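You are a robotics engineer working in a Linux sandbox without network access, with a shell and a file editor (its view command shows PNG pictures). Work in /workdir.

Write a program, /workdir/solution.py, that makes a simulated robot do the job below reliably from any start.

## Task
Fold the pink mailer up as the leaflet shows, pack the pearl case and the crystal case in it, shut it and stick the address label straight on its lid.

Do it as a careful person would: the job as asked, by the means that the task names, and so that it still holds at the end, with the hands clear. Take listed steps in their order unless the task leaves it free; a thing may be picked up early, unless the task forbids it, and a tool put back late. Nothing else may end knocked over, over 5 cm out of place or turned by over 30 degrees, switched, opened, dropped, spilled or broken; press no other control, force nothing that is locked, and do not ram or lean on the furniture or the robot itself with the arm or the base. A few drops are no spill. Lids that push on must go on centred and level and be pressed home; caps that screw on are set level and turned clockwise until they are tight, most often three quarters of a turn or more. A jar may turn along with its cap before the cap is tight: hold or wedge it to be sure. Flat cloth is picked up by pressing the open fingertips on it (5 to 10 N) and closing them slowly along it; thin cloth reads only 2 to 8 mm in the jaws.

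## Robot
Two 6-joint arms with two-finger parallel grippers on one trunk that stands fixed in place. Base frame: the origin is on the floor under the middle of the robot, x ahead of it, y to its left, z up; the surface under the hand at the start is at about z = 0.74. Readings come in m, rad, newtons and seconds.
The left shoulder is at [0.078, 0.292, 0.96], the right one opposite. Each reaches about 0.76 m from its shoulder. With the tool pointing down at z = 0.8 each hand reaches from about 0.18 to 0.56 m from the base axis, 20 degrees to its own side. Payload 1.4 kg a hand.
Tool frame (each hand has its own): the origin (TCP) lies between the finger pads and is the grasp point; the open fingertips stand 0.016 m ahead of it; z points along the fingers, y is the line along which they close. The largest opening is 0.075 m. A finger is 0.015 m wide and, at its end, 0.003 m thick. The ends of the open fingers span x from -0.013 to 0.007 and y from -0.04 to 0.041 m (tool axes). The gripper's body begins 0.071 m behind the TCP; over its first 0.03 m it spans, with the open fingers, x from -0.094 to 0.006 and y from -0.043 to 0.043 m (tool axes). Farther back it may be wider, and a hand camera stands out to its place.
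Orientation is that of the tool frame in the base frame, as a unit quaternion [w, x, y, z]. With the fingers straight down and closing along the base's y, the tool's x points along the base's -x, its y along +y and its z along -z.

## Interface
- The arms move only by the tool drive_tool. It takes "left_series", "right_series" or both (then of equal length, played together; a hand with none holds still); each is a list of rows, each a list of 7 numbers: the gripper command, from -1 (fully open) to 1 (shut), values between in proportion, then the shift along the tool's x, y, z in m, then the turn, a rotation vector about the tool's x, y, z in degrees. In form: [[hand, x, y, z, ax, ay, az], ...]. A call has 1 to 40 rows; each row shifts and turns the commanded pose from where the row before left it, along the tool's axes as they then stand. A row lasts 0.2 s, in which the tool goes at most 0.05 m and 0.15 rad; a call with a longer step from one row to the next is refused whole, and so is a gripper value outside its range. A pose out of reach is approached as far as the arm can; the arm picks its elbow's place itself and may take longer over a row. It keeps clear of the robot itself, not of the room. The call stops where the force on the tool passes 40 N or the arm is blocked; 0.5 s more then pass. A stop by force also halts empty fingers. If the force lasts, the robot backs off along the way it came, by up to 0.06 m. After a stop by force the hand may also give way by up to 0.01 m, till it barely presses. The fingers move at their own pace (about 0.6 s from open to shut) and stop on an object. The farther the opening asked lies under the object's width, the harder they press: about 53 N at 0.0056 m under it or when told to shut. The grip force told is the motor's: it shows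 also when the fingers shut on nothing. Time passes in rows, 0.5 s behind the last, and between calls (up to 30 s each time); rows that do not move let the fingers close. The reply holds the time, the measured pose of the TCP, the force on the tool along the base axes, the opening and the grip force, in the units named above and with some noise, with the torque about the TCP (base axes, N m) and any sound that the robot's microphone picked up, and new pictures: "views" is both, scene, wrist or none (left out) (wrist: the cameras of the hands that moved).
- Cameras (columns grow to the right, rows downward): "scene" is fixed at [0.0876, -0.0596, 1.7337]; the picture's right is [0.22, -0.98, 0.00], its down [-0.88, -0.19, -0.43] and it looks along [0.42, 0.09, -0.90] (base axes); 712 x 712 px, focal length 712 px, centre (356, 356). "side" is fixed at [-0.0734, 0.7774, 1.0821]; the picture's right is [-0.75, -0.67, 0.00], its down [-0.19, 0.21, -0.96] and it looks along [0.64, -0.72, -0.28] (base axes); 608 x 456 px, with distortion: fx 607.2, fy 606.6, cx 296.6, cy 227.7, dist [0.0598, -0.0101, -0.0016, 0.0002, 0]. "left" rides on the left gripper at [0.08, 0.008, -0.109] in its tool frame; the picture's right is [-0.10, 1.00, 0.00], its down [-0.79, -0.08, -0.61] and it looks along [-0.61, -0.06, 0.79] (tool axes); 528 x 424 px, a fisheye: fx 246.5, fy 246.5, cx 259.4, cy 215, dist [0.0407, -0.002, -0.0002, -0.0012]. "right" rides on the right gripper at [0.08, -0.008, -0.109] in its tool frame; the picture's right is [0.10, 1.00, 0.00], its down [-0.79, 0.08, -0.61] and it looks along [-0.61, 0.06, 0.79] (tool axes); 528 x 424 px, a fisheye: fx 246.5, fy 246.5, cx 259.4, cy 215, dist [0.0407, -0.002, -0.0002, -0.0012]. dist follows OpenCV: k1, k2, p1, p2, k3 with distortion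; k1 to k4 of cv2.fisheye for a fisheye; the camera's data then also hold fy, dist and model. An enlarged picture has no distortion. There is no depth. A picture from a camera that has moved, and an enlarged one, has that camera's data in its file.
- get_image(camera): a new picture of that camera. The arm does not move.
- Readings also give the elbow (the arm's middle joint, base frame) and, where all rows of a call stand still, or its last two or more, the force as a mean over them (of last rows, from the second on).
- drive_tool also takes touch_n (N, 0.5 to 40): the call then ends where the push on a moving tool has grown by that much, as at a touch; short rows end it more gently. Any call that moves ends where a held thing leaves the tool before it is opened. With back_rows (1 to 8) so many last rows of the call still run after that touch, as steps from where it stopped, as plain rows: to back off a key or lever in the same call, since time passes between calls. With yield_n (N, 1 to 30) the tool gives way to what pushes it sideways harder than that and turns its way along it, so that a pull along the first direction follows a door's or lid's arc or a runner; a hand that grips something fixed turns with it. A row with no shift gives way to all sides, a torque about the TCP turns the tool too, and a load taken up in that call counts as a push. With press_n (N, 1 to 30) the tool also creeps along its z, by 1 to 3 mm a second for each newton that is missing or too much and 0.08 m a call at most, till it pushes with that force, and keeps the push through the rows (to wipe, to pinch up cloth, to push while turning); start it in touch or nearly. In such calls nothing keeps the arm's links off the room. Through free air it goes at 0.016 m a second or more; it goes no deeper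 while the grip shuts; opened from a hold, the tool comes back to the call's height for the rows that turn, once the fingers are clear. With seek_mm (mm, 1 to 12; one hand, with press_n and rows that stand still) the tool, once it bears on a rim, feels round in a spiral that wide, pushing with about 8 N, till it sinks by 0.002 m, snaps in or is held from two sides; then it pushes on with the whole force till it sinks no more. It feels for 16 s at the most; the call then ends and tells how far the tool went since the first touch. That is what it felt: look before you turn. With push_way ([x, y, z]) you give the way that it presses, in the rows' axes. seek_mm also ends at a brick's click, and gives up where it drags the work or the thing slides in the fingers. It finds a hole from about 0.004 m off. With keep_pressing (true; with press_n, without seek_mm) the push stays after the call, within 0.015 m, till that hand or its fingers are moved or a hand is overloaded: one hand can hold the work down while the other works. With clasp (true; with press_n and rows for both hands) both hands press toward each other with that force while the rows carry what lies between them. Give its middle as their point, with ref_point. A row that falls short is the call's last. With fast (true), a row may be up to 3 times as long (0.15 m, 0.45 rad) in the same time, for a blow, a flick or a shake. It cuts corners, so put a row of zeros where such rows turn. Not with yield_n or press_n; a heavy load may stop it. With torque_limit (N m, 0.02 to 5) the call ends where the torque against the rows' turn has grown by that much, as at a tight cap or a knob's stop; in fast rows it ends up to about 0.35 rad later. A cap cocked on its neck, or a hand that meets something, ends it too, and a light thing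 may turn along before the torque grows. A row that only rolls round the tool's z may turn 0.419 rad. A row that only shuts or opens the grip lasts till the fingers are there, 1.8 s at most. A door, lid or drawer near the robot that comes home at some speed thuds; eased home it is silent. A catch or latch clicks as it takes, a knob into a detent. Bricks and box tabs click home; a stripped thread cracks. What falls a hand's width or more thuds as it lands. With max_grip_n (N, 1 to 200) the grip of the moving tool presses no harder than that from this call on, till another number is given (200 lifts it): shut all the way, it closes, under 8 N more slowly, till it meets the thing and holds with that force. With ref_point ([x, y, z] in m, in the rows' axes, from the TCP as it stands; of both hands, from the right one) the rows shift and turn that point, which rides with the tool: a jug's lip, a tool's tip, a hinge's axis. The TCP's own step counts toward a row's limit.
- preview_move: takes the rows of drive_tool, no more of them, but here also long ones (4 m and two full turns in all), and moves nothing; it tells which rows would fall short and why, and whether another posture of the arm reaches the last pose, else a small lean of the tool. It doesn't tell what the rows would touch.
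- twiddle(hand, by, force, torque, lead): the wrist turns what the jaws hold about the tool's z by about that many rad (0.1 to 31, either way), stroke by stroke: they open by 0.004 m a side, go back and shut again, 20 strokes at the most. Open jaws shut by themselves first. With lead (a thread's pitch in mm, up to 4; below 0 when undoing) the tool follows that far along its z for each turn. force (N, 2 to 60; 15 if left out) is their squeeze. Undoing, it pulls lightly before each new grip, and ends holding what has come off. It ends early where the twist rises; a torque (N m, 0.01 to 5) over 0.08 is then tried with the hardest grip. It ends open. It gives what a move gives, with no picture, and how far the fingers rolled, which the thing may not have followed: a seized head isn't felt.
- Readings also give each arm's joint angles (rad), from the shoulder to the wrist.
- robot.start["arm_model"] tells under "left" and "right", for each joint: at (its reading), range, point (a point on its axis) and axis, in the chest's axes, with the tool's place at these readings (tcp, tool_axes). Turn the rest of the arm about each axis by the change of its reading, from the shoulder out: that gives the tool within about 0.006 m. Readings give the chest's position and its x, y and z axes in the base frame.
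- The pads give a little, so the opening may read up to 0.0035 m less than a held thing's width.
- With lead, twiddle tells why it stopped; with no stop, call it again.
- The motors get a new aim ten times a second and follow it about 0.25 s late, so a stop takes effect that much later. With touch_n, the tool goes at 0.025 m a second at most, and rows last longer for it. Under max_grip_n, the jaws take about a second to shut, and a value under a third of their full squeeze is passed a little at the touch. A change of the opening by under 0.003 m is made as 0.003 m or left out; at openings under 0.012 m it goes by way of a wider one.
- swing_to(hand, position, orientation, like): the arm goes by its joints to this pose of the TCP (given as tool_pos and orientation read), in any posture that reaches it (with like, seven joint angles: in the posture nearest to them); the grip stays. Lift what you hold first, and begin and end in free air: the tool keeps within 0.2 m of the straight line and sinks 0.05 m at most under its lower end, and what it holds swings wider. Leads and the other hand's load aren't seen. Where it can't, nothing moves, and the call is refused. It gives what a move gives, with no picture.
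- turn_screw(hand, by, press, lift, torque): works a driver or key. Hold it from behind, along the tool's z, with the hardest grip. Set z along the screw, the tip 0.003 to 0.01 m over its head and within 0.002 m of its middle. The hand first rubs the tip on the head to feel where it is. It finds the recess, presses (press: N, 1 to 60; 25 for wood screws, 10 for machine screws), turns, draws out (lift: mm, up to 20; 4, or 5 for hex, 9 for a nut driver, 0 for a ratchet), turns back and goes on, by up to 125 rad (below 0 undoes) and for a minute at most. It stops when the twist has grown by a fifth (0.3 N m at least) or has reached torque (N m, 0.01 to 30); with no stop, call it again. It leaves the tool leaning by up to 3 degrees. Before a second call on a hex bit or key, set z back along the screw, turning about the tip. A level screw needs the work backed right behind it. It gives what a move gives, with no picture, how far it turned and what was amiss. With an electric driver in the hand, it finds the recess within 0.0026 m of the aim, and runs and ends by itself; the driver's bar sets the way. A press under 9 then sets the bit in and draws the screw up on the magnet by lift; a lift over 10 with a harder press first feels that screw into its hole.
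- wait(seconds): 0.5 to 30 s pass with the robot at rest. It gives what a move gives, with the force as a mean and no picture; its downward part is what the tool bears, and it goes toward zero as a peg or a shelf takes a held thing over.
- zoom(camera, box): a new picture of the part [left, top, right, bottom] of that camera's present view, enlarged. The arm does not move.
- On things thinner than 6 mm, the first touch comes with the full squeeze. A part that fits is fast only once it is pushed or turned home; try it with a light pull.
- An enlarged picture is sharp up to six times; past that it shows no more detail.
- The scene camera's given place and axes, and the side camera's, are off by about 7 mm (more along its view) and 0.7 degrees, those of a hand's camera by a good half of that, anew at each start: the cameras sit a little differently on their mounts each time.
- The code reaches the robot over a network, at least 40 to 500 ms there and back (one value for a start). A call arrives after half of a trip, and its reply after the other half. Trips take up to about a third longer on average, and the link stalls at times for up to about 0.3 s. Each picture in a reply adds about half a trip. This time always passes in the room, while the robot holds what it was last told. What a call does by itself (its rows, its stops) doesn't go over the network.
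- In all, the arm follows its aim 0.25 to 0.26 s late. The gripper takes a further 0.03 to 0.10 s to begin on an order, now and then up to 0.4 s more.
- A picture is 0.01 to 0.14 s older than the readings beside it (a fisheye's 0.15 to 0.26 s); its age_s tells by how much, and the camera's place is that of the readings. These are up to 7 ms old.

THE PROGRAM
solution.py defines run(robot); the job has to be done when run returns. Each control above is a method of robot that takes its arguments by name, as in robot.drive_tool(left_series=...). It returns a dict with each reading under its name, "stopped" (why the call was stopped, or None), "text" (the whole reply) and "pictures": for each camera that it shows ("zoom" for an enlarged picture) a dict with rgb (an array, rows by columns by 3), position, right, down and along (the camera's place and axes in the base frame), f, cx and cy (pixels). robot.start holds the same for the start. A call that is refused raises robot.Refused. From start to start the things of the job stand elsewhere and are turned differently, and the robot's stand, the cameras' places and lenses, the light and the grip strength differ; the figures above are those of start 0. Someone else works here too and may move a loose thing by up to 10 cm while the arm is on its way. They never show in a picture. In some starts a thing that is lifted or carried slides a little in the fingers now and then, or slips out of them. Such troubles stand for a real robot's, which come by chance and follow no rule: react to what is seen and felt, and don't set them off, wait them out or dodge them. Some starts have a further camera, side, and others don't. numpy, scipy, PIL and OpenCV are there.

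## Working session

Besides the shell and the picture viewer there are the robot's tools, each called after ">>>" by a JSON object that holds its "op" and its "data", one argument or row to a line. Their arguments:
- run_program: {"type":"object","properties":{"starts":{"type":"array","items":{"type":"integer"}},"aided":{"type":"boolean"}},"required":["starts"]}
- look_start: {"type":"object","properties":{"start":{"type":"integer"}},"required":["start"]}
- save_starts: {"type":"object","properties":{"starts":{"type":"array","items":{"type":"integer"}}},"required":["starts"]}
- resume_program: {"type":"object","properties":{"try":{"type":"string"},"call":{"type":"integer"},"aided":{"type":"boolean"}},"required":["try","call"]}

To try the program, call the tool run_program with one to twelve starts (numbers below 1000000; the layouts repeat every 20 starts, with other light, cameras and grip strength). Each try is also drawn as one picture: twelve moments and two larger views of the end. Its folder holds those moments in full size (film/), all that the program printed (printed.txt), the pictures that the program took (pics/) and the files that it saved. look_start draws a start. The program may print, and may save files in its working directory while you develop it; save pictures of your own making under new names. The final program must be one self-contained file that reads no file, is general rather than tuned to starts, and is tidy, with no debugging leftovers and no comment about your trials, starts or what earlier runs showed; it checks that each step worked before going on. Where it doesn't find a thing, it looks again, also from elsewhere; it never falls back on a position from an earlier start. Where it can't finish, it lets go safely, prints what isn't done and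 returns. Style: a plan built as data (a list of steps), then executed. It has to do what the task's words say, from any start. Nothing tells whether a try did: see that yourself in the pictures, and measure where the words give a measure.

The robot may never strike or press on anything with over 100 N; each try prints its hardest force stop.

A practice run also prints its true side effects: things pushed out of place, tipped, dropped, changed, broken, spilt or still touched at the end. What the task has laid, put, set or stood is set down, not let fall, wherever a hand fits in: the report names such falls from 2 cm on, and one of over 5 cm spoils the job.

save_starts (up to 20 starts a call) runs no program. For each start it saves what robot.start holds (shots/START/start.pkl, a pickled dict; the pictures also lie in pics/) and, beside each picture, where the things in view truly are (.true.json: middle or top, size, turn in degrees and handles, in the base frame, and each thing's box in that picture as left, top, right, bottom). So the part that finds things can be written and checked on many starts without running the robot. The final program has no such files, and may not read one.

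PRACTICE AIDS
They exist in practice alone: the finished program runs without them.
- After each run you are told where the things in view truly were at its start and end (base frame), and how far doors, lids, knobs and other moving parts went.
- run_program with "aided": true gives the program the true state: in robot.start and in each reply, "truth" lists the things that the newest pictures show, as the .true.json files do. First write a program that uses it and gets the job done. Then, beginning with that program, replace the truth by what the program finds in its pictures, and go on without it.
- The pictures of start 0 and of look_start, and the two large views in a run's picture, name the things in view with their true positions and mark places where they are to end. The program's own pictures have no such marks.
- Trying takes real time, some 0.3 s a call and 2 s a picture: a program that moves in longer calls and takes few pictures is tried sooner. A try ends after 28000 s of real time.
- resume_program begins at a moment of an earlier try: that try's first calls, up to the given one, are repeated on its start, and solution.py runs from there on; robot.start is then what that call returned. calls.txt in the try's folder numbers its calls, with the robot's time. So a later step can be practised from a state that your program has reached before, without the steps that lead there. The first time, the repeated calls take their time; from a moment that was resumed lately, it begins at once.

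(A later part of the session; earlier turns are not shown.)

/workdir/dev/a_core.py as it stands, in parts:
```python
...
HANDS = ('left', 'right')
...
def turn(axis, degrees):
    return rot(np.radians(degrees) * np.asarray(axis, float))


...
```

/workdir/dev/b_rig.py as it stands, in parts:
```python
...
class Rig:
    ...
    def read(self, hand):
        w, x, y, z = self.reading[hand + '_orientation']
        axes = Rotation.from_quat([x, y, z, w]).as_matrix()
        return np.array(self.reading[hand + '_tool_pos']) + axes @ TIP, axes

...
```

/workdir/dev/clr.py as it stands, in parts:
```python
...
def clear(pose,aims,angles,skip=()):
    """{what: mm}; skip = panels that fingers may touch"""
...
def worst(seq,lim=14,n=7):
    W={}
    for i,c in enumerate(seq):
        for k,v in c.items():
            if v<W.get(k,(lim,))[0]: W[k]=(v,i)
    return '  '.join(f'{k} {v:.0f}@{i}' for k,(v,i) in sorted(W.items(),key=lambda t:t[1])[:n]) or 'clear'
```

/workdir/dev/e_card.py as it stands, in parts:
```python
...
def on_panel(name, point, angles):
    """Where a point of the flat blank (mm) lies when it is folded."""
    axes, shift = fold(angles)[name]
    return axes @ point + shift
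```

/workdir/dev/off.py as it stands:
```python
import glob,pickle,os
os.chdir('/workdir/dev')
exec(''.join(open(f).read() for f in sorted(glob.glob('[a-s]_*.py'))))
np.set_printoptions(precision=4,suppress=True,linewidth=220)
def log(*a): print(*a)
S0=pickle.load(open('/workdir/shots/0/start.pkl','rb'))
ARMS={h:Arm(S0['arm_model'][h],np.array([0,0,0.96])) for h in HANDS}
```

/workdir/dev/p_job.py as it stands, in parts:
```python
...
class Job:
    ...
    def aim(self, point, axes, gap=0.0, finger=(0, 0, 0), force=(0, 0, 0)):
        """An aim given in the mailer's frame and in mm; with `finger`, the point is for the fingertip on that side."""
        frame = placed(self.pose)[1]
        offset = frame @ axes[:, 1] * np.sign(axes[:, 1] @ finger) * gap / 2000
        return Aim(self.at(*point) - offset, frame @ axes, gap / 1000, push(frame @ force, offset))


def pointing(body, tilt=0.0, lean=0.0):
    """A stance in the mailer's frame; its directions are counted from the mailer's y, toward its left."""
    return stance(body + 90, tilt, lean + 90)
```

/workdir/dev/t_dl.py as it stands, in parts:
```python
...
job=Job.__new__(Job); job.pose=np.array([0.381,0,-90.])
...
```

```bash
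cd /workdir/dev && cat x_base.py
```

```text
X,Y=np.eye(3)[:2]
def ang(n): return _P[0].T[n]['now'] if n in _P[0].T else np.nan
OTHER={'left':'right','right':'left'}
SIDE={'left':-1,'right':1}
def crease(name,along):
    _,p,w,o=PANELS[name]; n=np.array([*w,0.]); e=np.abs(np.cross(n,UP)); p=np.array([*p,0.])
    return p+e*along+1.6*UP,n,((np.array(o)-p[:2])@n[:2]).max()
def flip(job,h,name,along,body,most,d=3,press=12):
    rig=job.rig; H,n,L=crease(name,along); g=L+d; R=lambda a: turn(np.cross(n,UP),a)@pointing(body)
    heel=lambda out,z,F=0*UP: job.aim(H+n*(L+out)+(z-1.6)*UP,R(-4),g,n,F)
    while rig.arms[h].margin(*job.aim(H-n*(d+8),R(most),g,-n)[:2])<0.06: most-=1
    rig.travel({h:heel(3,60)}); rig.play([{h:heel(3,4)}],rest=2); rig.settle(h)
    rig.play([{h:heel(3,0,-2*UP)},{h:heel(-2,0,-2*UP-2*n),'rows':7}],rest=1)
    H=H+n*(placed(job.pose)[1].T@(rig.where(h)[0]-heel(0,0).tip)@n)*1000
    toe=lambda a,gap,F,z=0: job.aim(H-n*d+z*UP,R(a),gap,-n,-F*UP)
    rig.play([{h:toe(-1.5,g,press)._replace(push=push(-press*UP))}],rest=1)
    keep=lambda a: a._replace(gap=0.03)
    rig.play([{h:keep(Aim())}],rest=4,max_grip_n=11); g0=g=rig.gap(h)*1000
    rig.play([{h:keep(toe(a,g-d*(1-np.cos(np.radians(a)))-a/30,press))} for a in np.linspace(2,most,most//3)],rest=1); both(job,'flip %s L%.1f g0 %.1f grip %.1f'%(short(name),L,g0,rig.reading[h+'_grasp_force'])); g=rig.gap(h)*1000
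    good=g>L-6 or globals().get('DRY')
    back=max(most*0.5,3)
    rig.play([{h:keep(toe(back,g,press*0.6))}],swing=0.08)
    rig.play([{h:toe(back,g+12,0,3),'rows':3},{h:toe(back,g+12,0,60)}],rest=1,max_grip_n=200); cheat(job); return good
def pin(job,h,point,R,force=14):
    job.rig.travel({h:job.aim((*point,85),R)}); job.rig.play([{h:job.aim((*point,6),R)},{h:job.aim((*point,1.6),R),'rows':2},{h:job.aim((*point,1.6),R,force=-force*UP)}],rest=1)
def unpin(job,h):
    a=job.rig.aim[h]; job.rig.play([{h:Aim(push=FREE)},{h:Aim(a.tip+0.09*UP)}]); job.rig.travel({h:park(h)})
def drag(job,goal):
    rig=job.rig; P={'left':(-122,0),'right':(122,0)}; start=job.pose; goal=np.array(goal)
    p0={h:job.at(*P[h]) for h in HANDS}; job.pose=goal; way={h:placed(goal)[1].T@unit(job.at(*P[h])-p0[h]) for h in HANDS}; job.pose=start
    A=lambda z,N=0,mu=0:{h:job.aim((*P[h],z),pointing(0,10,180),force=N*(mu*way[h]-UP)) for h in HANDS}
    rig.travel(A(75)); rig.play([A(6),A(1.6)|{'rows':2},A(1.6,3)],rest=1); fr=[A(1.6,3,1)]
    for t in np.linspace(0,1,9)[1:]: job.pose=start+t*(goal-start); fr.append(A(1.6,3,1))
    rig.play(fr,step=0.008,rest=2); rig.play([A(1.6,2),A(1.6),A(75)]); both(job,'up'); cheat(job)
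def drags(job,goal):
    goal=np.array(goal)
    for i in range(3):
        if np.linalg.norm(job.pose[:2]-goal[:2])<0.008 or (i and globals().get('DRY')): break
        drag(job,goal)
    job.rig.travel({h:park(h) for h in HANDS})
def lift(job,h,name,along,body,most):
    for i in range(3):
        if flip(job,h,name,along,body,most): return 0.5*(most-12)
def sweep(job,h,name,along,body,lean,first,last,pinned,hold=7):
    rig=job.rig; H,n,L=crease(name,along); H=H-0.8*UP; R=turn(np.cross(n,UP),-lean)@pointing(body); face=101-lean
    way=lambda a: n*np.cos(np.radians(a))+UP*np.sin(np.radians(a))
    def at(a,off=0,F=0,z=0):
        edge=H+L*way(a); b=max(a,face); depth=min(12,edge[2]-3) if a<90 else 12
        return job.aim(edge-depth*way(b)-(2.5+off)*way(b+90)+z*UP,R,0,force=F*way(b+90))
    rig.travel({h:at(first,9,0,50)}); pin(job,OTHER[h],*pinned); rig.play([{h:at(first,9)}],rest=1)
    F=1.2 if 'ear' in name else 2.5
    rig.play([{h:at(first,0,F),'rows':3}]+[{h:at(a,0,F)} for a in np.arange(first+5,last+.1,5)]+[{h:at(last,0,F)}],rest=2); both(job,'swept '+short(name))
    rig.robot.wait(seconds=hold); rest=0.65*(last-12)
    rig.play([{h:at(a,2)} for a in np.linspace(last,rest-5,7)]+[{h:at(rest-5,8)},{h:at(rest-5,10,0,55)}],rest=1); both(job,'rest'); unpin(job,OTHER[h]); cheat(job)
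def inner(job):
    for h in HANDS:
        lift(job,h,h+' inner',0,0,50)
        job.rig.travel({h:park(h)})
def back_ear(job,h):
    s=SIDE[h]; a=lift(job,h,h+' back ear',72,0,33); sweep(job,h,h+' back ear',74,0,25,a,163,((-s*45,-20),pointing(0,15,s*90))); job.rig.travel({h:park(h)})
def front(job):
    flip(job,'left','front',-60,-90,32); a=9; sweep(job,'left','front',-60,-90,12,a,146,((50,12),pointing(0,20,-90))); job.rig.travel({'left':park('left')})

def hold_front(job,h):
    rig=job.rig; s=SIDE[h]; R=turn(X,4)@pointing(s*90,32,-s*90); G=lambda gap,z,F=0:{h:job.aim((s*42,-54.3-z*.07,25+z),R,gap,force=-F*UP)}
    rig.travel(G(32,55)); rig.play([G(32,0)],rest=1); rig.play([G(0,0)],rest=2,max_grip_n=30); rig.play([G(0,0,4)])
def let_go(job,h,gap=0.024,up=0.07):
    a=job.rig.aim[h]; job.rig.play([{h:Aim(push=FREE)},{h:Aim(gap=gap),'rows':3},{h:Aim(a.tip+up*UP)}]); job.rig.travel({h:park(h)})
def front_ear(job,h):
    rig=job.rig; s=SIDE[h]; R=pointing(s*90,38,-s*90); r=30
    def at(a,off=0,F=0,z=0,wide=None):
        c,n=np.cos(np.radians(a)),np.sin(np.radians(a)); normal=np.array([-s*n,c,0])
        p=np.array([s*(89.4+r*c+6),-54+r*n-4*np.clip(c*3,0,1),23+z])-normal*(1+off)
        gap=wide or min(60,p[1]+55.5+np.interp(a,[90,135],[14,0])) if a>60 else 45
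        return job.aim(p,R,gap,Y,F*normal)
    rig.travel({h:at(0,10,0,55)}); hold_front(job,OTHER[h]); rig.play([{h:at(0,10)}],rest=1)
    rig.play([{h:at(a,0,np.interp(a,[0,110,135],[.4,1,0]))} for a in range(0,136,9)],rest=1); both(job,'swept')
    rig.play([{h:at(150),'rows':2},{h:at(163)._replace(gap=0.012),'rows':2}],rest=2); both(job,'pressed'); rig.robot.wait(seconds=7)
    rig.play([{h:at(a,1),'rows':2} for a in(150,130,110,95)]+[{h:at(92,6)},{h:at(92,6,0,50)}],rest=1); both(job,'rest'); let_go(job,OTHER[h]); rig.travel({h:park(h)}); cheat(job)
def ear_hold(job,wall,lean,gap,F=0,z=0,r=21,y=73,yaw=0):
    return job.aim(on_panel('right back ear',np.array([89.4+r,y,0.8]),{'back':wall,'right back ear':90-yaw})+z*UP,turn(UP,yaw)@pointing(0,lean,180),gap,force=-F*UP)
def back(job):
    rig=job.rig; h='right'; G=lambda *a,**k:{h:ear_hold(job,*a,**k)}
    hold_front(job,'left'); cheat(job); rig.travel(G(0,-8,26,z=50)); rig.play([G(0,-8,26)],rest=1); rig.settle(h); rig.play([G(0,-8,0)],rest=3,max_grip_n=200); both(job,'gripped')
    rig.play([G(a,a-8,0,3) for a in range(0,61,5)],rest=2); both(job,'up'); rig.robot.wait(seconds=7)
    rig.play([G(a,a-8,0,1) for a in range(60,31,-7)],rest=1); rig.play([G(32,24,20)],rest=2); both(job,'open'); cheat(job)
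    rig.play([G(31,-8,20)],rest=1); rig.settle(h); rig.play([G(31,-8,0)],rest=3); both(job,'gripped')
    rig.play([G(a,a-39,0,3) for a in range(31,92,5)]+[G(91,52,0,6)],rest=2); both(job,'held'); let_go(job,'left'); both(job,'alone'); cheat(job); peek(job)
def chain(o,t,i,r,off):
    a=np.radians([o,o+t,o+t+i]); d=np.c_[np.cos(a),np.sin(a)]
    return np.array([92,0.8])+54.6*d[0]+5.8*d[1]+r*d[2]+off*np.array([d[2,1],-d[2,0]])
def side(job,h):
    rig=job.rig; s=SIDE[h]
    def at(p,tilt,gap,F=0): return {h:job.aim((s*p[0],0,p[1]),turn(Y,s*tilt)@pointing(0,np.interp(tilt,[45,62],[32,20]),180),gap,-s*X,-F*UP)}
    def go(tag,*ws,rest=1,**k): rig.play([at(*w) for w in ws],step=0.007,swing=0.07,rest=rest,**k); both(job,tag)
    if h=='left': rig.play([{'right':ear_hold(job,91,52,0,6,yaw=a)} for a in (9,18,27)],rest=1); both(job,'yawed'); cheat(job)
    rig.travel(at((212,70),45,0)); go('behind',((210,7),45,0))
    go('up',((196,8),45,0),((192,22),45,0),((185,36),45,0),(chain(22,11,31,40,2),45,20),(chain(37,17,36,38,2),45,50),(chain(55,30,40,36,1),45,50),((76,77),45,52))
    go('over',((66,62),45,44)); go('down',((64,46),36,38),((64,38),28,34)); go('down',((70,30),14,24)); go('down',((78,28),4,15)); go('pinch',((85,26),0,7),rest=3,max_grip_n=12)
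    rig.robot.wait(seconds=7); both(job,'held')
    def ridge(rho,lam,tau,g,x,y,z,F=0): return {h:job.aim((s*x,y,z),turn(Y,s*tau)@pointing(s*rho,lam,180),g,s*X+Y,-F*UP)}
    def go(tag,*ws,rest=1,**k): rig.play([ridge(*w) for w in ws],step=0.005,swing=0.06,rest=rest,**k); both(job,tag)
    go('open',(0,32,0,14,92.8,0,26),(0,32,0,14,92.8,0,42))
    go('turn',(20,32,3,20,95,2,46),(40,30,8,30,96,8,51)); go('turn',(55,28,14,40,94.5,13,55),(68,28,18,48,93,18,57))
    go('on',(75,28,18,50,92,20,58.5,1),(78,28,18,50,88,20,59.5,3))
    go('press',(76,26,10,52,89,20,59,6),rest=2)
    for rho,tau in ((76,2),(77,-4),(79,-7)): go('rho %d'%rho,(rho,19,tau,60,90,22,59,7),rest=2)
    for F in (11,15,19): go('press %d'%F,(79,19,-7,60,90,22,58,F),rest=2)
    go('off',(79,20,-4,60,88,22,58,0),rest=1); go('off',(76,20,0,60,86,22,90,0),rest=1); cheat(job)
def swap(job):
    rig=job.rig; P=lambda z,F=0:{'left':job.aim((-91.5,0,z),turn(Y,-28)@pointing(-90,8,180),0,force=-F*UP)}
    rig.travel(P(85)); rig.play([P(61),P(57.5)|{'rows':2},P(57.5,7)],rest=1); both(job,'pinned')
    rig.play([{'right':ear_hold(job,91,52,0,3,yaw=a)} for a in (18,9,0,-8)],rest=1); a=rig.aim['right']; both(job,'unyaw')
    rig.play([{'right':Aim(gap=0.016,push=FREE),'rows':3},{'right':Aim(a.tip-0.07*a.axes[:,2]+0.03*UP)}]); both(job,'swapped'); cheat(job)
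def free(job):
    unpin(job,'left'); job.rig.travel({'right':park('right')}); both(job,'free'); cheat(job); peek(job); job.rig.picture('scene')
```

```bash
cd /workdir/dev && cat c_flat.py d_cal.py clr.py t_dl.py mont
```

```text
# ---------------------------------------------------------------- the flat blank in pictures

def mirrored(half):
    return np.array(half + [(-x, y) for x, y in half[::-1] if x]) / 1000


EAR = [(89.4, 54.7), (133, 54.7), (137, 58.7), (137, 88.8), (112.3, 103), (89.4, 104.7)]
WING = [(82.4, 108), (90, 109.5), (98, 113.5), (104.5, 119), (115, 131), (127.7, 151), (127.7, 185.3), (82.4, 201)]
TUCK = [(77.5, 207), (77.5, 233), (75.5, 241.5), (70.5, 249), (63.5, 253.3), (55.5, 254.7)]
NOTCH = [(0, -95.3), (5.5, -96.8), (9.5, -100.8), (11, -106.3)]
OUTLINE = mirrored(
    NOTCH + [(89.4, -106.3)] + [(x, -y) for x, y in EAR[:0:-1]]
    + [(92, -54.7), (92, -53), (146.7, -53), (146.7, -49.7), (204.7, -46.6), (204.7, -37.5), (207, -36),
       (207, 36), (204.7, 37.5), (204.7, 46.6), (146.7, 49.7), (146.7, 53), (92, 53), (92, 54.7)]
    + EAR[1:] + [(89.4, 106.3), (82.4, 106.3)] + WING + [(82.4, 207)] + TUCK)
SLOTS = [np.array([(x + a, y + b) for a, b in ((-2.1, -11), (-2.1, 11), (2.1, 11), (2.1, -11))]) / 1000
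         for x in (-86.3, 86.3) for y in (-27.3, 27.3)]
CARD = 0.0016


def edge_points(polygons, step=0.004):
    """Points along the edges of level polygons, and the edges' directions."""
    points, directions = [], []
    for polygon in polygons:
        for a, b in zip(polygon, np.roll(polygon, -1, 0)):
            length = np.linalg.norm(b - a)
            if length > 0.007:
                along = np.arange(0.002, length - 0.0015, step)
                along += (length - along[-1] - along[0]) / 2
                points += list(a + along[:, None] * (b - a) / length)
                directions += [(b - a) / length] * len(along)
    return np.c_[points, np.zeros(len(points))], np.c_[directions, np.zeros(len(points))]


def blank_edges():
    points, directions = edge_points([OUTLINE] + SLOTS)
    x, y = np.abs(points[:, 0]), np.abs(points[:, 1])
    clear = (x < 0.206) & ~((np.abs(y - 0.054) < 0.0015) & (x < 0.137))
    return points[clear] + CARD * UP, directions[clear]


def placed(pose):
    """Origin and axes of something that lies on the table at (x, y, turn in degrees)."""
    return np.array([pose[0], pose[1], TABLE]), turn(UP, pose[2])


def pinkness(rgb):
    """1 on the mailer's card and 0 elsewhere, whatever the light."""
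    smooth = cv2.GaussianBlur(rgb.astype(np.float32), (0, 0), 0.7)
    red, green, blue = np.moveaxis(smooth, -1, 0)
    tint = (red + blue - 2 * green) / (red + green + blue + 120)
    card = tint[(red > 110) & (tint > 0.05)]
    level = 0.5 * np.median(card) if card.size > 100 else 0.05
    return np.clip(tint / level - 0.5, 0, 1) * np.clip((red - 55) / 40, 0, 1), smooth


def find_blank(view):
    """The pose of the flat blank that best covers the pink in the picture, and the share that is seen."""
    pixel = 0.005
    plan, grid = view.plan((0.35, 0.0), 0.55, pixel, TABLE)
    pink, smooth = pinkness(plan)
    wood = (smooth[..., 0] > 1.2 * smooth[..., 1]) & (smooth[..., 2] < 0.85 * smooth[..., 1])
    score = (pink - 0.15 - wood * (1 - pink)).astype(np.float32)
    best = (-np.inf,)
    for angle in range(-180, 180, 3):
        shape = np.zeros((111, 111), np.float32)
        corners = OUTLINE @ turn(UP, angle)[:2, :2].T / pixel + 55
        cv2.fillPoly(shape, [np.round(corners[:, ::-1] * 16).astype(np.int32)], 1.0, cv2.LINE_8, 4)
        _, top, _, (column, row) = cv2.minMaxLoc(cv2.matchTemplate(score, shape, cv2.TM_CCORR))
        best = max(best, (top / shape.sum(), *grid[row + 55, column + 55, :2], angle))
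    return np.array(best[1:]), best[0]


def fit_to_blank(view, pose, reaches=(30, 20, 12, 8, 5, 3, 3, 2)):
    """Shift and turn the view's camera till the flat blank's edges fit. Returns how many edge points do."""
    origin, axes = placed(pose)
    points, directions = blank_edges()
    points, directions = origin + points @ axes.T, directions @ axes.T
    pink, smooth = pinkness(view.rgb)
    light = 0.4 * smooth[..., 0] + 0.6 * smooth[..., 2]
    dark = (smooth[..., 0] < 60).astype(np.float32)
    pivot = view.position + view.axes[:, 2] * (view.position[2] - TABLE) * 0.8
    for reach in reaches:
        pixels = view.project(points)
        tangent = unit(view.project(points + 0.001 * directions) - pixels)
        normal = np.c_[-tangent[:, 1], tangent[:, 0]]
        stride = max(0.25, reach / 20)
        k = int(round(max(1.0, reach / 8) / stride))
        offsets = np.arange(-int(reach / stride) - 2 * k, int(reach / stride) + 2 * k + 1) * stride
        lines = pixels[:, None] + offsets[:, None] * normal[:, None]
        p, b, d = (view.sample(image, lines) for image in (pink, light, dark))
        offsets = offsets[2 * k:-2 * k]
        step = (p[:, :-4 * k] + p[:, k:-3 * k] - p[:, 3 * k:-k] - p[:, 4 * k:]) / 2
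        if reach <= 5:
            merit = (b[:, k:-3 * k] - b[:, 3 * k:-k]) / (b[:, :-4 * k] + 20) * (step > 0.25) / 0.08
        else:
            merit = step * (1 - np.maximum(d[:, 4 * k:], d[:, 3 * k:-k])) * (1 - 0.3 * np.abs(offsets) / reach) / 0.4
        miss, good = peaks(merit, offsets)
        good &= view.inside(pixels) & ((points - view.position) @ view.axes[:, 2] > 0.02)
        if good.sum() < 15:
            return 0
        slopes = []
        for nudge in np.eye(6) * 1e-4:
            moved = (points[good] - pivot - nudge[:3]) @ rot(nudge[3:]) + pivot
            slopes.append(((view.project(moved) - pixels[good]) * normal[good]).sum(1) / 1e-4)
        prior = np.diag([2500.0] * 3 + [100.0] * 3) * (10 if reach > 8 else 1)
        change, left = robust_step(np.array(slopes).T, miss[good], max(0.35, reach / 6), prior)
        view.position = pivot + rot(change[3:]) @ (view.position - pivot) + change[:3]
        view.axes = rot(change[3:]) @ view.axes
        pivot = pivot + change[:3]
    return int((np.abs(left) < 0.7).sum())


def peaks(merit, offsets):
    """Where each row of merits is highest, and whether that is a true peak above 1."""
    top = merit.argmax(1)
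    inner = np.clip(top, 1, merit.shape[1] - 2)
    a, b, c = (merit[np.arange(len(top)), inner + i] for i in (-1, 0, 1))
    fine = np.clip(0.5 * (a - c) / (a - 2 * b + c - 1e-9), -1, 1)
    return offsets[inner] + fine * (offsets[1] - offsets[0]), (b > 1) & (top == inner)


def robust_step(slopes, miss, scale, prior, pull=0.0):
    change = np.zeros(slopes.shape[1])
    for widen in (3, 3, 2, 1, 1, 1, 1):
        weight = 1 / (1 + ((miss - slopes @ change) / (scale * widen)) ** 2) ** 2 / scale ** 2
        change = np.linalg.solve(slopes.T @ (slopes * weight[:, None]) + prior, slopes.T @ (weight * miss) + pull)
    return change, miss - slopes @ change


# ---------------------------------------------------------------- calibration on the blank

SIGN = {'left': 1, 'right': -1}
TRUNK_PITCH = -0.019
NAIL = np.array([0.006, 0.0016, -0.0003])   # the fingertip's corner that a hand camera sees, from TIP
SURVEY = [  # ahead, toward the hand's own side, height, body, tilt, lean
    (0.00, 0.08, 0.10, 0, 0, 0), (0.04, 0.00, 0.09, 45, 25, 90), (0.06, -0.10, 0.09, 10, 30, 150),
    (-0.05, -0.08, 0.10, -50, 20, 60), (0.07, 0.03, 0.09, -80, 30, 180), (0.04, 0.10, 0.11, -20, 20, -140),
    (0.00, 0.10, 0.09, 40, 15, -70)]


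def park(hand):
    return np.array([0.30, SIGN[hand] * 0.43, 0.95]), DOWN


def nail_pixel(view):
    """Where the dark finger that enters an enlarged picture from below ends."""
    red = cv2.GaussianBlur(view.rgb[..., 0], (0, 0), 1.5)
    height, width = red.shape
    ground = np.median(red[:height // 4])
    finger = np.percentile(red[-height // 8:], 10)
    _, labels = cv2.connectedComponents((red < (ground + finger) / 2).astype(np.uint8))
    found = np.bincount(labels[-1], minlength=2)[1:]
    if not found.any() or np.percentile(red[:height // 3], 2) < 1.4 * finger + 15:
        return None
    rows, columns = np.nonzero(labels == found.argmax() + 1)
    top = rows.min()
    end = columns[rows == top + int(view.focal[0] * 0.005)]
    if top < 5 or not 0.008 < (np.ptp(end) + 1) / view.focal[0] < 0.045:
        return None
    return np.array([end.mean() + 0.5, top])


def sight_nails(rig, hand, view):
    """Rays from the hand's camera to the corners of its fingertips: (point in the tool frame, ray)."""
    tip, axes = rig.read(hand)
    gap = rig.reading[hand + '_finger_gap']
    rays = []
    for side in ((-1, 1) if gap > 0.01 else (0,)):
        corner = NAIL * [1, side, 1] + [0, side * gap / 2, 0]
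        close = rig.enlarge(hand, view.project(tip + axes @ (corner - [0, 0, 0.002])), 24)
        pixel = nail_pixel(close)
        if pixel is not None:
            rays.append((corner, unit(np.r_[(pixel - close.centre) / close.focal, 1])))
    return rays


def sight_blank(rig, hand, view, pose):
    """The arm's posture as read, and its camera's pose in the blank's frame as seen."""
    arm = rig.arms[hand]
    posture = arm.posture(*arm.tool_under(view))
    arm.correct(view)
    if fit_to_blank(view, pose) < 70:
        return None
    origin, axes = placed(pose)
    return hand, posture, axes.T @ (view.position - origin), axes.T @ view.axes


def solve_calibration(rig, sights, nails, pose):
    """Fit the arms' errors, the cameras' mounts and the blank's pose to the sights. Returns the pose and each misfit."""
    columns = {h: [np.array(c) for c in zip(*(sight[1:] for sight in sights if sight[0] == h))] for h in HANDS}
    spread = np.r_[np.tile([0.03, 0.015, 0.02, 0.05, 0.04, 0.07] + [0.004] * 3 + [0.005] * 3 + [0.004, 0.006], 2),
                   0.02, 0.02, 0.03]

    def unpack(x):
        for i, hand in enumerate(HANDS):
            arm, own = rig.arms[hand], x[14 * i:14 * i + 14]
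            arm.offsets, arm.lean = own[:6], rot([own[12], own[13] + TRUNK_PITCH, 0])
            arm.mount = (arm.stated[0] + own[6:9], rot(own[9:12]) @ arm.stated[1])
        return pose + x[28:] * [1, 1, 57.3]

    def misfit(x):
        origin, axes = placed(unpack(x))
        errors, rays = [], []
        for hand, (postures, positions, cameras) in columns.items():
            arm = rig.arms[hand]
            tips, tools = arm.pose_at(postures)
            seen = axes @ cameras @ arm.mount[1].T
            errors.append(np.c_[(origin + positions @ axes.T - seen @ arm.mount[0] - tips) / 0.0007,
                                rotvec(seen @ tools.transpose(0, 2, 1)) / 0.002])
            rays += [(unit((corner - arm.mount[0]) @ arm.mount[1]) - ray) / 0.0015 for corner, ray in nails[hand]]
        return np.concatenate([np.vstack(errors).ravel(), *rays, x / spread])

    fit = least_squares(misfit, np.zeros(31), loss='soft_l1', f_scale=1.5, x_scale=0.01)
    return unpack(fit.x), np.linalg.norm(fit.fun[:6 * len(sights)].reshape(-1, 6)[:, :3], axis=1) * 0.0007


def calibrate(job):
    """Show the blank to both hand cameras from several postures and learn how far the readings are off."""
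    rig = job.rig
    rig.travel({h: (*park(h), OPENING) for h in HANDS})
    for _ in range(3):
        pose, share = find_blank(rig.picture('scene'))
        if share < 0.3:
            continue
        middle = np.clip(pose[:2] + 0.05 * heading(pose[2] + 90)[:2], [0.33, -0.05], [0.38, 0.05])
        sights, nails = [], {h: [] for h in HANDS}
        for hand in HANDS:
            side = SIGN[hand]
            for i, (ahead, aside, height, body, tilt, lean) in enumerate(SURVEY):
                tip = np.array([middle[0] + ahead, middle[1] + side * aside, TABLE + height])
                rig.travel({hand: (tip, stance(side * body, tilt, side * lean), OPENING * (i != 1))}, rest=3)
                view = rig.picture(hand)
                if len(nails[hand]) < 5:
                    nails[hand] += sight_nails(rig, hand, view)
                sights.append(sight_blank(rig, hand, view, pose))
            rig.travel({hand: park(hand)})
        sights = [sight for sight in sights if sight]
        if min(sum(sight[0] == h for sight in sights) for h in HANDS) < 5:
            continue
        job.pose, misfit = solve_calibration(rig, sights, nails, pose)
        log('calibration', job.pose, np.round(misfit * 1000, 1), [len(nails[h]) for h in HANDS],
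            [(np.degrees(a.offsets).round(1), ((a.mount[0] - a.stated[0]) * 1000).round(1)) for a in rig.arms.values()])
        if np.sort(misfit)[-2] < 0.003 and all(fix_camera(job, name) or name != 'scene' for name in job.fixed):
            return
    raise Trouble('the flat mailer was not found')


def fix_camera(job, name):
    """Find a fixed camera's true pose from where it shows the blank."""
    view = job.rig.picture(name)
    if name == 'scene':
        view = job.rig.enlarge(name, view.project(placed(job.pose)[0] + 0.07 * heading(job.pose[2] + 90)),
                               0.25 * view.focal[0] / np.linalg.norm(view.position - placed(job.pose)[0]))
    stated = view.position
    count = fit_to_blank(view, job.pose, (45, 30, 20, 12, 8, 5, 3, 3, 2))
    log('camera', name, count, view.position - stated)
    job.fixed[name] = (view.position, view.axes) if count > 90 and np.linalg.norm(view.position - stated) < 0.06 else None
    return job.fixed[name] is not None
# offline clearance tool
from scipy.spatial import cKDTree
def _box(x,y,z,s=6):
    g=[np.linspace(a,b,max(2,int(abs(b-a)/s)+1)) for a,b in(x,y,z)]; P=np.stack(np.meshgrid(*g,indexing='ij'),-1); m=np.ones(P.shape[:3],bool); m[1:-1,1:-1,1:-1]=False; return P[m]
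def _cyl(a,b,r,s=7):
    a,b=np.array(a,float),np.array(b,float); d=unit(b-a); u=unit(np.cross(d,[0.3,0.5,0.8])); v=np.cross(d,u); t=np.linspace(0,6.283,int(6.283*r/s)+3)[:,None]; ring=np.cos(t)*u+np.sin(t)*v
    return np.vstack([p+r*ring for p in np.linspace(a,b,int(np.linalg.norm(b-a)/s)+2)]+[p+q*r*ring for p in(a,b) for q in(0.3,0.65)])
def hand_cloud(h,aim):
    g=aim.gap*500; f=[]
    for z in np.arange(0,88,3.0):
        x0=np.interp(z,[0,52,72,90],[-5,-55,-93,-93]); t=np.interp(z,[0,25,45,72,90],[2,7,14,26,27])
        for s in(-1,1): f+=[(x,s*(g+y),-z) for x in np.linspace(x0,7,int((7-x0)/5)+2) for y in((0,t) if z<72 else (0,min(t,max(43-g,8))))]
    f=np.array(f); P={'tip':f[f[:,2]>-30],'fin':f[f[:,2]<=-30],'plate':_box((-93,6),(-43,43),(-108,-88)),'motor':_cyl((-43,0,-105),(-43,0,-210),28),
      'cam':np.vstack([_cyl((-10,0,-138),(80,0,-138),6),_box((73,97),(-12+8*SIGN[h],12+8*SIGN[h]),(-147,-120))])}
    P={k:aim.tip+v@aim.axes.T/1000 for k,v in P.items()}
    pts,_=ARMS[h].chain(ARMS[h].posture(aim.tip,aim.axes))
    if not np.isnan(pts[1]).any():
        ax=unit(np.cross(np.cross(UP,unit((pts[0]-ARMS[h].foot)*[1,1,0])),pts[3]-pts[2])); ax=-ax
        P['wrist']=np.vstack([_cyl(pts[3]*1000,(pts[3]+ax*0.1)*1000,33),_cyl(pts[3]*1000,pts[2]*1000,36)])/1000; P['fore']=_cyl(pts[2]*1000,pts[1]*1000,36,12)/1000
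    return P
_FL={}
for n,(_,_,_,o) in PANELS.items():
    o=np.array(o,np.float32); g=np.stack(np.meshgrid(*[np.linspace(a,b,int((b-a)/2.5)+2) for a,b in zip(o.min(0),o.max(0))]),-1).reshape(-1,2)
    _FL[n]=np.array([(*p,0.8) for p in g if cv2.pointPolygonTest(o,(float(p[0]),float(p[1])),True)>-0.1])
BEAM=cKDTree(np.vstack([_box((50,170),(-430,430),(800,885),8),_box((0,90),(-200,200),(885,1150),10)])/1000)
def clear(pose,aims,angles,skip=()):
    """{what: mm}; skip = panels that fingers may touch"""
    o,a=placed(pose); M=fold(angles); out={}; C={h:hand_cloud(h,m) for h,m in aims.items()}
    T={n:cKDTree(o+(p@M[n][0].T+M[n][1])@a.T/1000) for n,p in _FL.items()}
    for h,parts in C.items():
        out[h[0]+':reach']=ARMS[h].margin(aims[h].tip,aims[h].axes)*100
        for k,p in parts.items():
            out[f'{h[0]}:{k}-beam']=BEAM.query(p,distance_upper_bound=0.06)[0].min()*1000-15
            if k!='tip': out[f'{h[0]}:{k}-table']=(p[:,2].min()-TABLE)*1000
            for n,t in T.items():
                if not(k in('tip','fin') and (n in skip or (h,n) in skip)): out[f'{h[0]}:{k}-{n}']=t.query(p,distance_upper_bound=0.04)[0].min()*1000
    if len(C)==2:
        for k,p in C['left'].items():
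            t=cKDTree(p)
            for j,q in C['right'].items(): out[f'{k}-{j}']=t.query(q,distance_upper_bound=0.07)[0].min()*1000-15
    return out
def worst(seq,lim=14,n=7):
    W={}
    for i,c in enumerate(seq):
        for k,v in c.items():
            if v<W.get(k,(lim,))[0]: W[k]=(v,i)
    return '  '.join(f'{k} {v:.0f}@{i}' for k,(v,i) in sorted(W.items(),key=lambda t:t[1])[:n]) or 'clear'
exec(open('off.py').read()); SIGN={'left':1,'right':-1}; exec(open('clr.py').read())
X,Y=np.eye(3)[:2]
job=Job.__new__(Job); job.pose=np.array([0.381,0,-90.])
def ridge(h,rho,lam,tau,g,x,y,z):
    s=-1 if h=='left' else 1
    return job.aim((s*x,y,z),turn(Y,s*tau)@pointing(s*rho,lam,180),g,s*X+Y)
def ear_hold(wall,lean,gap,r=21,y=73): return job.aim(on_panel('right back ear',np.array([89.4+r,y,0.8]),{'back':wall,'right back ear':90}),pointing(0,lean,180),gap)
AN={'front':85,'back':90}
for k in HANDS: AN|={k+' front ear':90,k+' back ear':90}
AN|={'left outer':90,'left top':60,'left inner':120}
SK=[h+' '+n for h in HANDS for n in('outer','top','inner','front ear','back ear')]
def hh(A,n=4): return worst([{k:v for k,v in clear(job.pose,A,AN,SK).items() if ':' not in k}],lim=60,n=n)
#!/usr/bin/env python3
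"""mont RUN cols size n1 n2 ... : montage of pictures by call number (RUN '-' = newest) -> view/m.png"""
import sys,glob,cv2,numpy as np,os
run=sys.argv[1]
run=sorted(glob.glob('/workdir/runs/*'),key=os.path.getmtime)[-1] if run=='-' else glob.glob('/workdir/runs/'+run+'*')[0]
cols,size=int(sys.argv[2]),int(sys.argv[3]); fs=[]
for a in sys.argv[4:]:
    fs+=sorted(glob.glob(f'{run}/pics/{int(a):03d}_*.png') if a.isdigit() else (glob.glob(f'{run}/pics/*{a}*.png') or glob.glob(f'{run}/{a}*.png') or glob.glob(f'{run}/{a}*.jpg')))
ims=[]
for f in fs:
    im=cv2.imread(f); k=size/im.shape[1]; im=cv2.resize(im,None,fx=k,fy=k,interpolation=cv2.INTER_AREA)
    im=im[:,:size]
    cv2.putText(im,os.path.basename(f)[:-4],(3,14),0,0.45,(0,255,255),1); ims.append(im)
rows=[]
for i in range(0,len(ims),cols):
    r=ims[i:i+cols]; H=max(x.shape[0] for x in r); R=np.zeros((H,size*cols,3),np.uint8)
    for j,x in enumerate(r): R[:x.shape[0],j*size:j*size+x.shape[1]]=x
    rows.append(R)
cv2.imwrite('/workdir/view/m.png',np.vstack(rows)); print(run,len(ims))
```

```bash
cd /workdir && ls runs | tail -5; ls runs/049_start15 runs/049_start15/pics runs/049_start15/film; cat shots/15/pics/*scene*.true.json | head -c 5000
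```

```text
045_start15
046_start15
047_start15
048_start15
049_start15
runs/049_start15:
calls.txt
ck_11.pkl
ck_12.pkl
ck_13.pkl
ck_14.pkl
film
film.png
log.txt
pics
printed.txt
rec.pkl
solution.py

runs/049_start15/film:
00_541s.png
01_575s.png
02_575s.png
03_605s.png
04_605s.png
05_643s.png
06_643s.png
07_680s.png
08_680s.png
09_682s.png
10_682s.png
11_683s.png

runs/049_start15/pics:
254_zoom.json
254_zoom.png
317_zoom.json
317_zoom.png
318_scene.json
318_scene.png
{"time_s": 0.0, "things": [{"name": "pink mailer", "centre": [0.354, 0.019, 0.741], "size": [0.184, 0.104, 0.002], "yaw": -81.0, "tilt": 0, "foot_top_z": [0.74, 0.742], "box": [273, 395, 398, 522]}, {"name": "pearl case", "centre": [0.572, 0.284, 0.748], "size": [0.07, 0.042, 0.016], "yaw": 77.0, "tilt": 0, "foot_top_z": [0.74, 0.756], "box": [278, 223, 325, 271]}, {"name": "pink mailer inside", "top": [0.358, 0.019, 0.742], "size": [0.142, 0.078], "yaw": -81.0}, {"name": "crystal case", "centre": [0.456, 0.288, 0.748], "size": [0.056, 0.046, 0.016], "yaw": 117.0, "tilt": 0, "foot_top_z": [0.74, 0.756], "box": [230, 282, 273, 316]}, {"name": "address label", "centre": [0.562, -0.215, 0.815], "size": [0.06, 0.08, 0.0], "yaw": -54.0, "tilt": 0, "foot_top_z": [0.815, 0.816], "box": [553, 402, 602, 462]}, {"name": "pink mailer right front ear", "centre": [0.294, -0.104, 0.741], "handles": [[0.301, -0.121, 0.741]], "moves": "turns", "axis": [-0.99, -0.15, 0.0], "pivot": [0.289, -0.082, 0.741], "now": -0.0, "shut_open": [90.0, 0.0], "box": [365, 522, 412, 562]}, {"name": "pink mailer right outer wall", "centre": [0.372, -0.1, 0.741], "moves": "turns", "axis": [-0.99, -0.15, 0.0], "pivot": [0.368, -0.072, 0.741], "now": -0.0, "shut_open": [90.0, 0.0], "box": [385, 498, 411, 537]}, {"name": "pink mailer right wall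 top", "centre": [0.377, -0.129, 0.741], "moves": "turns", "axis": [-0.99, -0.15, 0.0], "pivot": [0.377, -0.126, 0.741], "now": 0.0, "shut_open": [90.0, 0.0]}, {"name": "pink mailer right inner wall", "centre": [0.382, -0.158, 0.741], "handles": [[0.385, -0.177, 0.741]], "moves": "turns", "axis": [-0.99, -0.15, 0.0], "pivot": [0.377, -0.132, 0.741], "now": 0.0, "shut_open": [90.0, 0.0]}, {"name": "pink mailer front wall", "centre": [0.276, 0.006, 0.741], "moves": "turns", "axis": [-0.15, 0.99, 0.0], "pivot": [0.303, 0.011, 0.741], "now": 0.0, "shut_open": [90.0, 0.0], "box": [254, 458, 383, 555]}, {"name": "pink mailer right back ear", "centre": [0.448, -0.08, 0.741], "handles": [[0.447, -0.098, 0.741]], "moves": "turns", "axis": [-0.99, -0.15, 0.0], "pivot": [0.447, -0.057, 0.741], "now": 0.0, "shut_open": [90.0, 0.0]}, {"name": "pink mailer back wall", "centre": [0.433, 0.031, 0.741], "moves": "turns", "axis": [0.15, -0.99, 0.0], "pivot": [0.406, 0.027, 0.741], "now": -0.0, "shut_open": [90.0, 0.0], "box": [312, 366, 391, 430]}, {"name": "pink mailer left inner wall", "centre": [0.327, 0.196, 0.741], "handles": [[0.324, 0.214, 0.741]], "moves": "turns", "axis": [0.99, 0.15, 0.0], "pivot": [0.331, 0.169, 0.741], "now": 0.0, "shut_open": [90.0, 0.0], "box": [209, 363, 274, 435]}, {"name": "pink mailer left wall top", "centre": [0.331, 0.166, 0.741], "moves": "turns", "axis": [0.99, 0.15, 0.0], "pivot": [0.332, 0.163, 0.741], "now": 0.0, "shut_open": [90.0, 0.0], "box": [239, 378, 277, 437]}, {"name": "pink mailer left outer wall", "centre": [0.336, 0.137, 0.741], "moves": "turns", "axis": [0.99, 0.15, 0.0], "pivot": [0.34, 0.109, 0.741], "now": -0.0, "shut_open": [90.0, 0.0], "box": [240, 378, 310, 457]}, {"name": "pink mailer right lid wing", "centre": [0.527, -0.058, 0.741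], "handles": [[0.54, -0.074, 0.741]], "moves": "turns", "axis": [-0.99, -0.15, 0.0], "pivot": [0.521, -0.039, 0.741], "now": 0.0, "shut_open": [90.0, 0.0], "box": [470, 376, 480, 386]}]}
```

View /workdir/runs/049_start15/film.png

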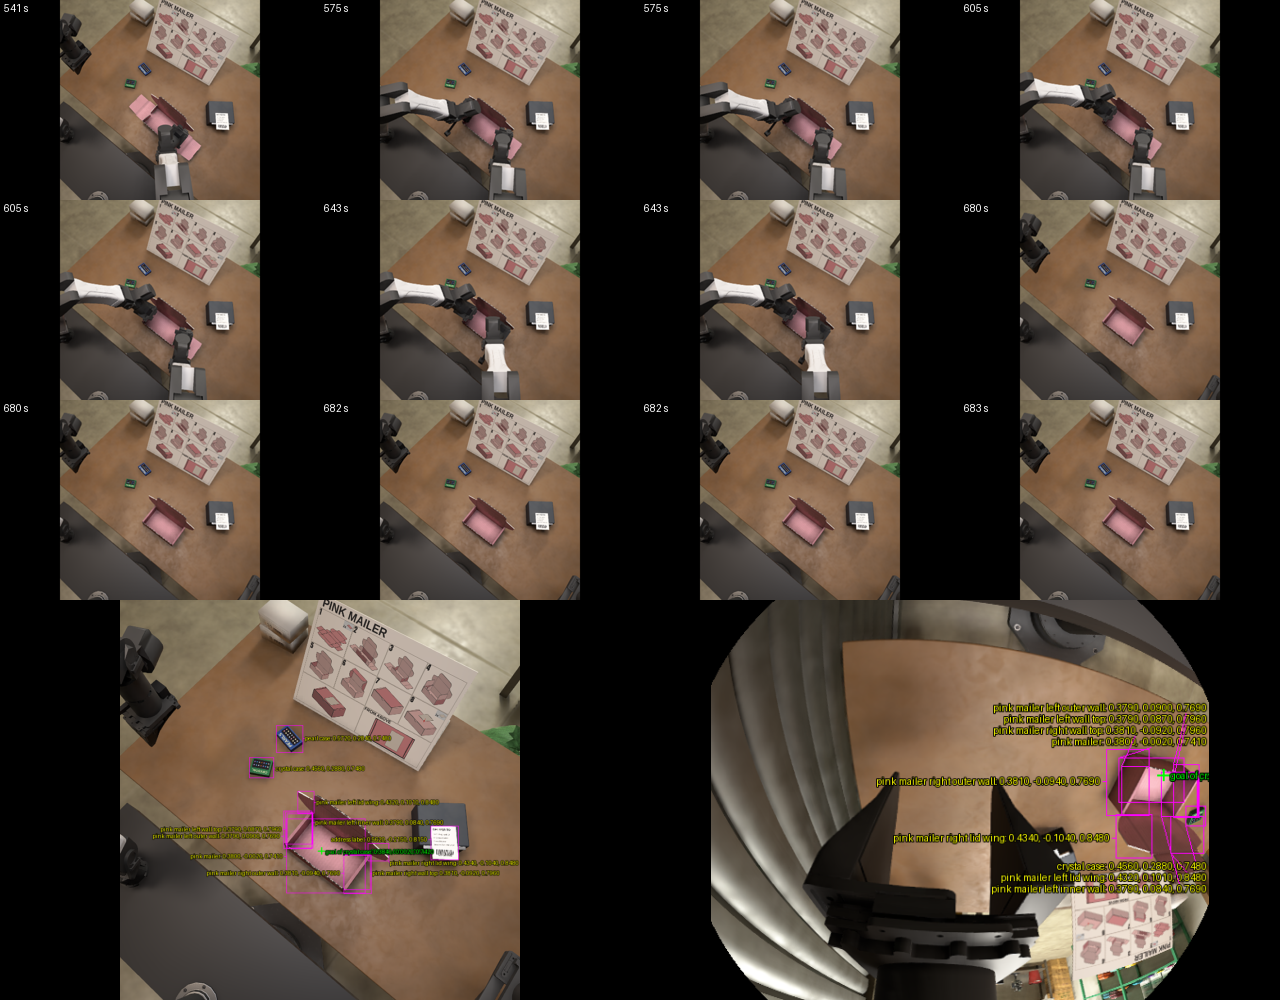

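```bash
cd /workdir && cat runs/049_start15/printed.txt | head -50; ls view | head -80; tail -5 runs/049_start15/log.txt | cut -c1-400
```

```text
blank.png
leaf.png
leaf2.png
m.png
sc0.png
sc12.png
sc16.png
sc4.png
sc8.png
[257]    T end ([0.38, -0.001, 0.741], -90.0, 0) lbe=90 lfe=90 liw=90 low=90 lwt=89 rfe=89 riw=90 row=90 rwt=90
[257] === step 13 free
[258]   !! ['left hand out of reach, approached as far as the arm can: row 5 (row 5: the arm would meet the other arm; short by 0.006 m and 0.0 rad)']
[262] free |  | box 1,-0,1 1 t0 rbe=89 rfe=90 riw=90 row=90 rwt=90
[264]    T end ([0.38, -0.002, 0.741], -89.0, 0) lfe=90 liw=91 low=90 lwt=89 rbe=89 rfe=90 riw=90 row=90 rwt=90
```

View /workdir/view/leaf2.png

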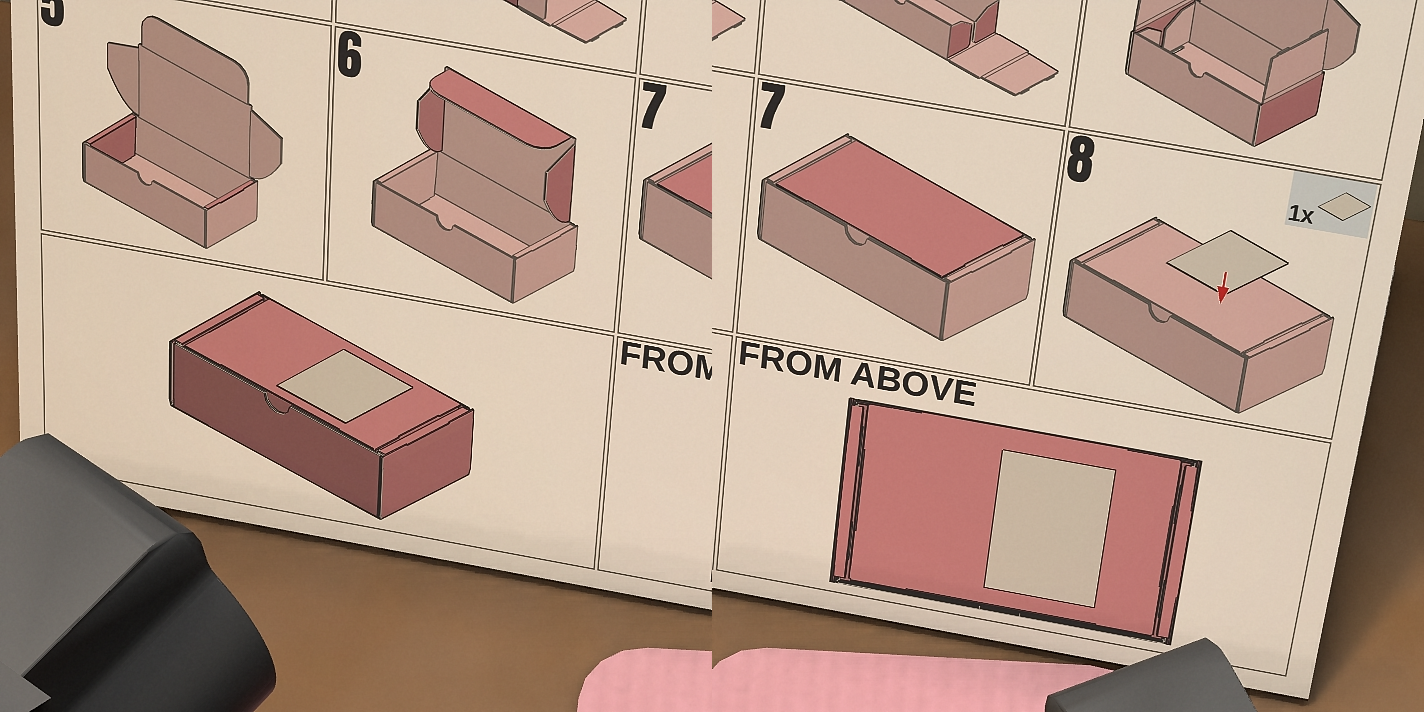

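View /workdir/runs/049_start15/pics/317_zoom.png

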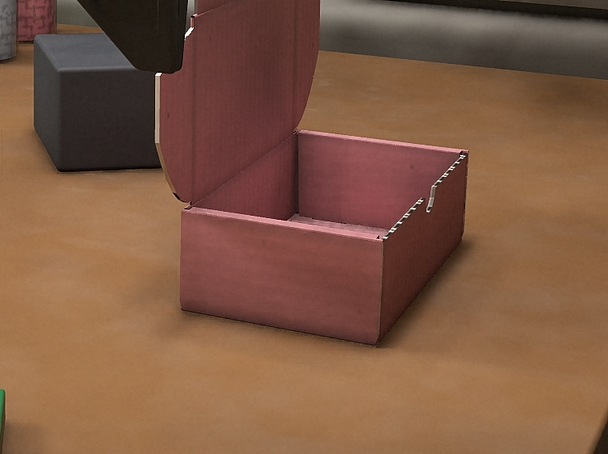

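```bash
cd /workdir/dev && cat off.py && cat > t_w.py <<'E'
exec(open('t_dl.py').read())
AN={'front':90,'back':90}
for k in HANDS: AN|={k+' front ear':90,k+' back ear':90,k+' outer':90,k+' top':90,k+' inner':90}
def tuck_grip(lam,th,beta,x=45,r=16,s=1,gap=0):
    an=AN|{'lid':lam,'tuck':th}
    return job.aim(on_panel('tuck',np.array([s*x,207.3+r,0.8]),an),turn(X,lam+th)@pointing(s*90,beta,-s*90),gap)
def ridge_pin(tilt,kind,gap=0):
    return job.aim((-89,0,57.5),turn(Y,-tilt)@pointing(kind),gap)
for xb in(0.36,0.38,0.42):
  job.pose=np.array([xb,0,-90.])
  for beta in(20,38,50,60):
    out=[]
    for th in(0,30,60,80,100):
        an=AN|{'lid':0,'tuck':th,'left wing':90,'right wing':90}
        out.append(clear(job.pose,{'right':tuck_grip(0,th,beta),'left':ridge_pin(35,0)},an,[('right','tuck'),('right','lid'),('left','left top'),('left','left outer'),('left','left inner'),('left','left front ear'),('left','left back ear')]))
    print(xb,beta,[int(o['r:reach']) for o in out],worst(out))
E
python3 t_w.py
```

```text
import glob,pickle,os
os.chdir('/workdir/dev')
exec(''.join(open(f).read() for f in sorted(glob.glob('[a-s]_*.py'))))
np.set_printoptions(precision=4,suppress=True,linewidth=220)
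def log(*a): print(*a)
S0=pickle.load(open('/workdir/shots/0/start.pkl','rb'))
ARMS={h:Arm(S0['arm_model'][h],np.array([0,0,0.96])) for h in HANDS}
0.36 20 [46, 106, 58, 15, -64] r:reach -64@4  r:fore-beam -14@4  r:wrist-beam -13@4  r:motor-beam -8@4  l:tip-left wing 12@0
0.36 38 [74, 85, 40, -6, -73] r:reach -73@4  r:fore-beam -14@4  r:wrist-beam -13@4  r:fin-right wing 2@4  r:motor-beam 5@4  l:tip-left wing 12@0
0.36 50 [74, 75, 34, -15, -73] r:reach -74@4  r:wrist-beam -13@4  r:fore-beam -13@4  r:fin-right wing 1@4  l:tip-left wing 12@0  r:tip-right wing 13@4
0.36 60 [56, 69, 34, -17, -68] r:reach -69@4  r:fore-beam -11@4  r:fin-right wing 1@4  r:wrist-beam 2@4  r:tip-right wing 11@4  l:tip-left wing 12@0
0.38 20 [41, 109, 62, 17, -58] r:reach -59@4  r:wrist-beam -14@4  r:fore-beam -12@4  r:motor-beam 12@4  l:tip-left wing 12@0
0.38 38 [69, 92, 46, -1, -66] r:reach -66@4  r:wrist-beam -13@4  r:fore-beam -12@4  r:fin-right wing 2@4  l:tip-left wing 12@0
0.38 50 [73, 82, 41, -8, -65] r:reach -66@4  r:fore-beam -12@4  r:fin-right wing 1@4  r:wrist-beam 2@4  l:tip-left wing 12@0  r:tip-right wing 13@4
0.38 60 [56, 74, 41, -11, -60] r:reach -60@4  r:fin-right wing 1@4  r:fore-beam 3@4  r:tip-right wing 11@4  l:tip-left wing 12@0
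0.42 20 [26, 103, 73, 23, -46] r:reach -47@4  r:fore-beam 3@4  r:wrist-beam 12@4  l:tip-left wing 12@0
0.42 38 [58, 95, 59, 7, -52] r:reach -52@4  r:fin-right wing 2@4  r:fore-beam 10@4  l:tip-left wing 12@0
0.42 50 [72, 92, 56, 2, -50] r:reach -51@4  r:fin-right wing 1@4  l:tip-left wing 12@0  r:tip-right wing 13@4
0.42 60 [54, 70, 57, 1, -45] r:reach -45@4  r:fin-right wing 1@4  r:tip-right wing 11@4  l:tip-left wing 12@0
```

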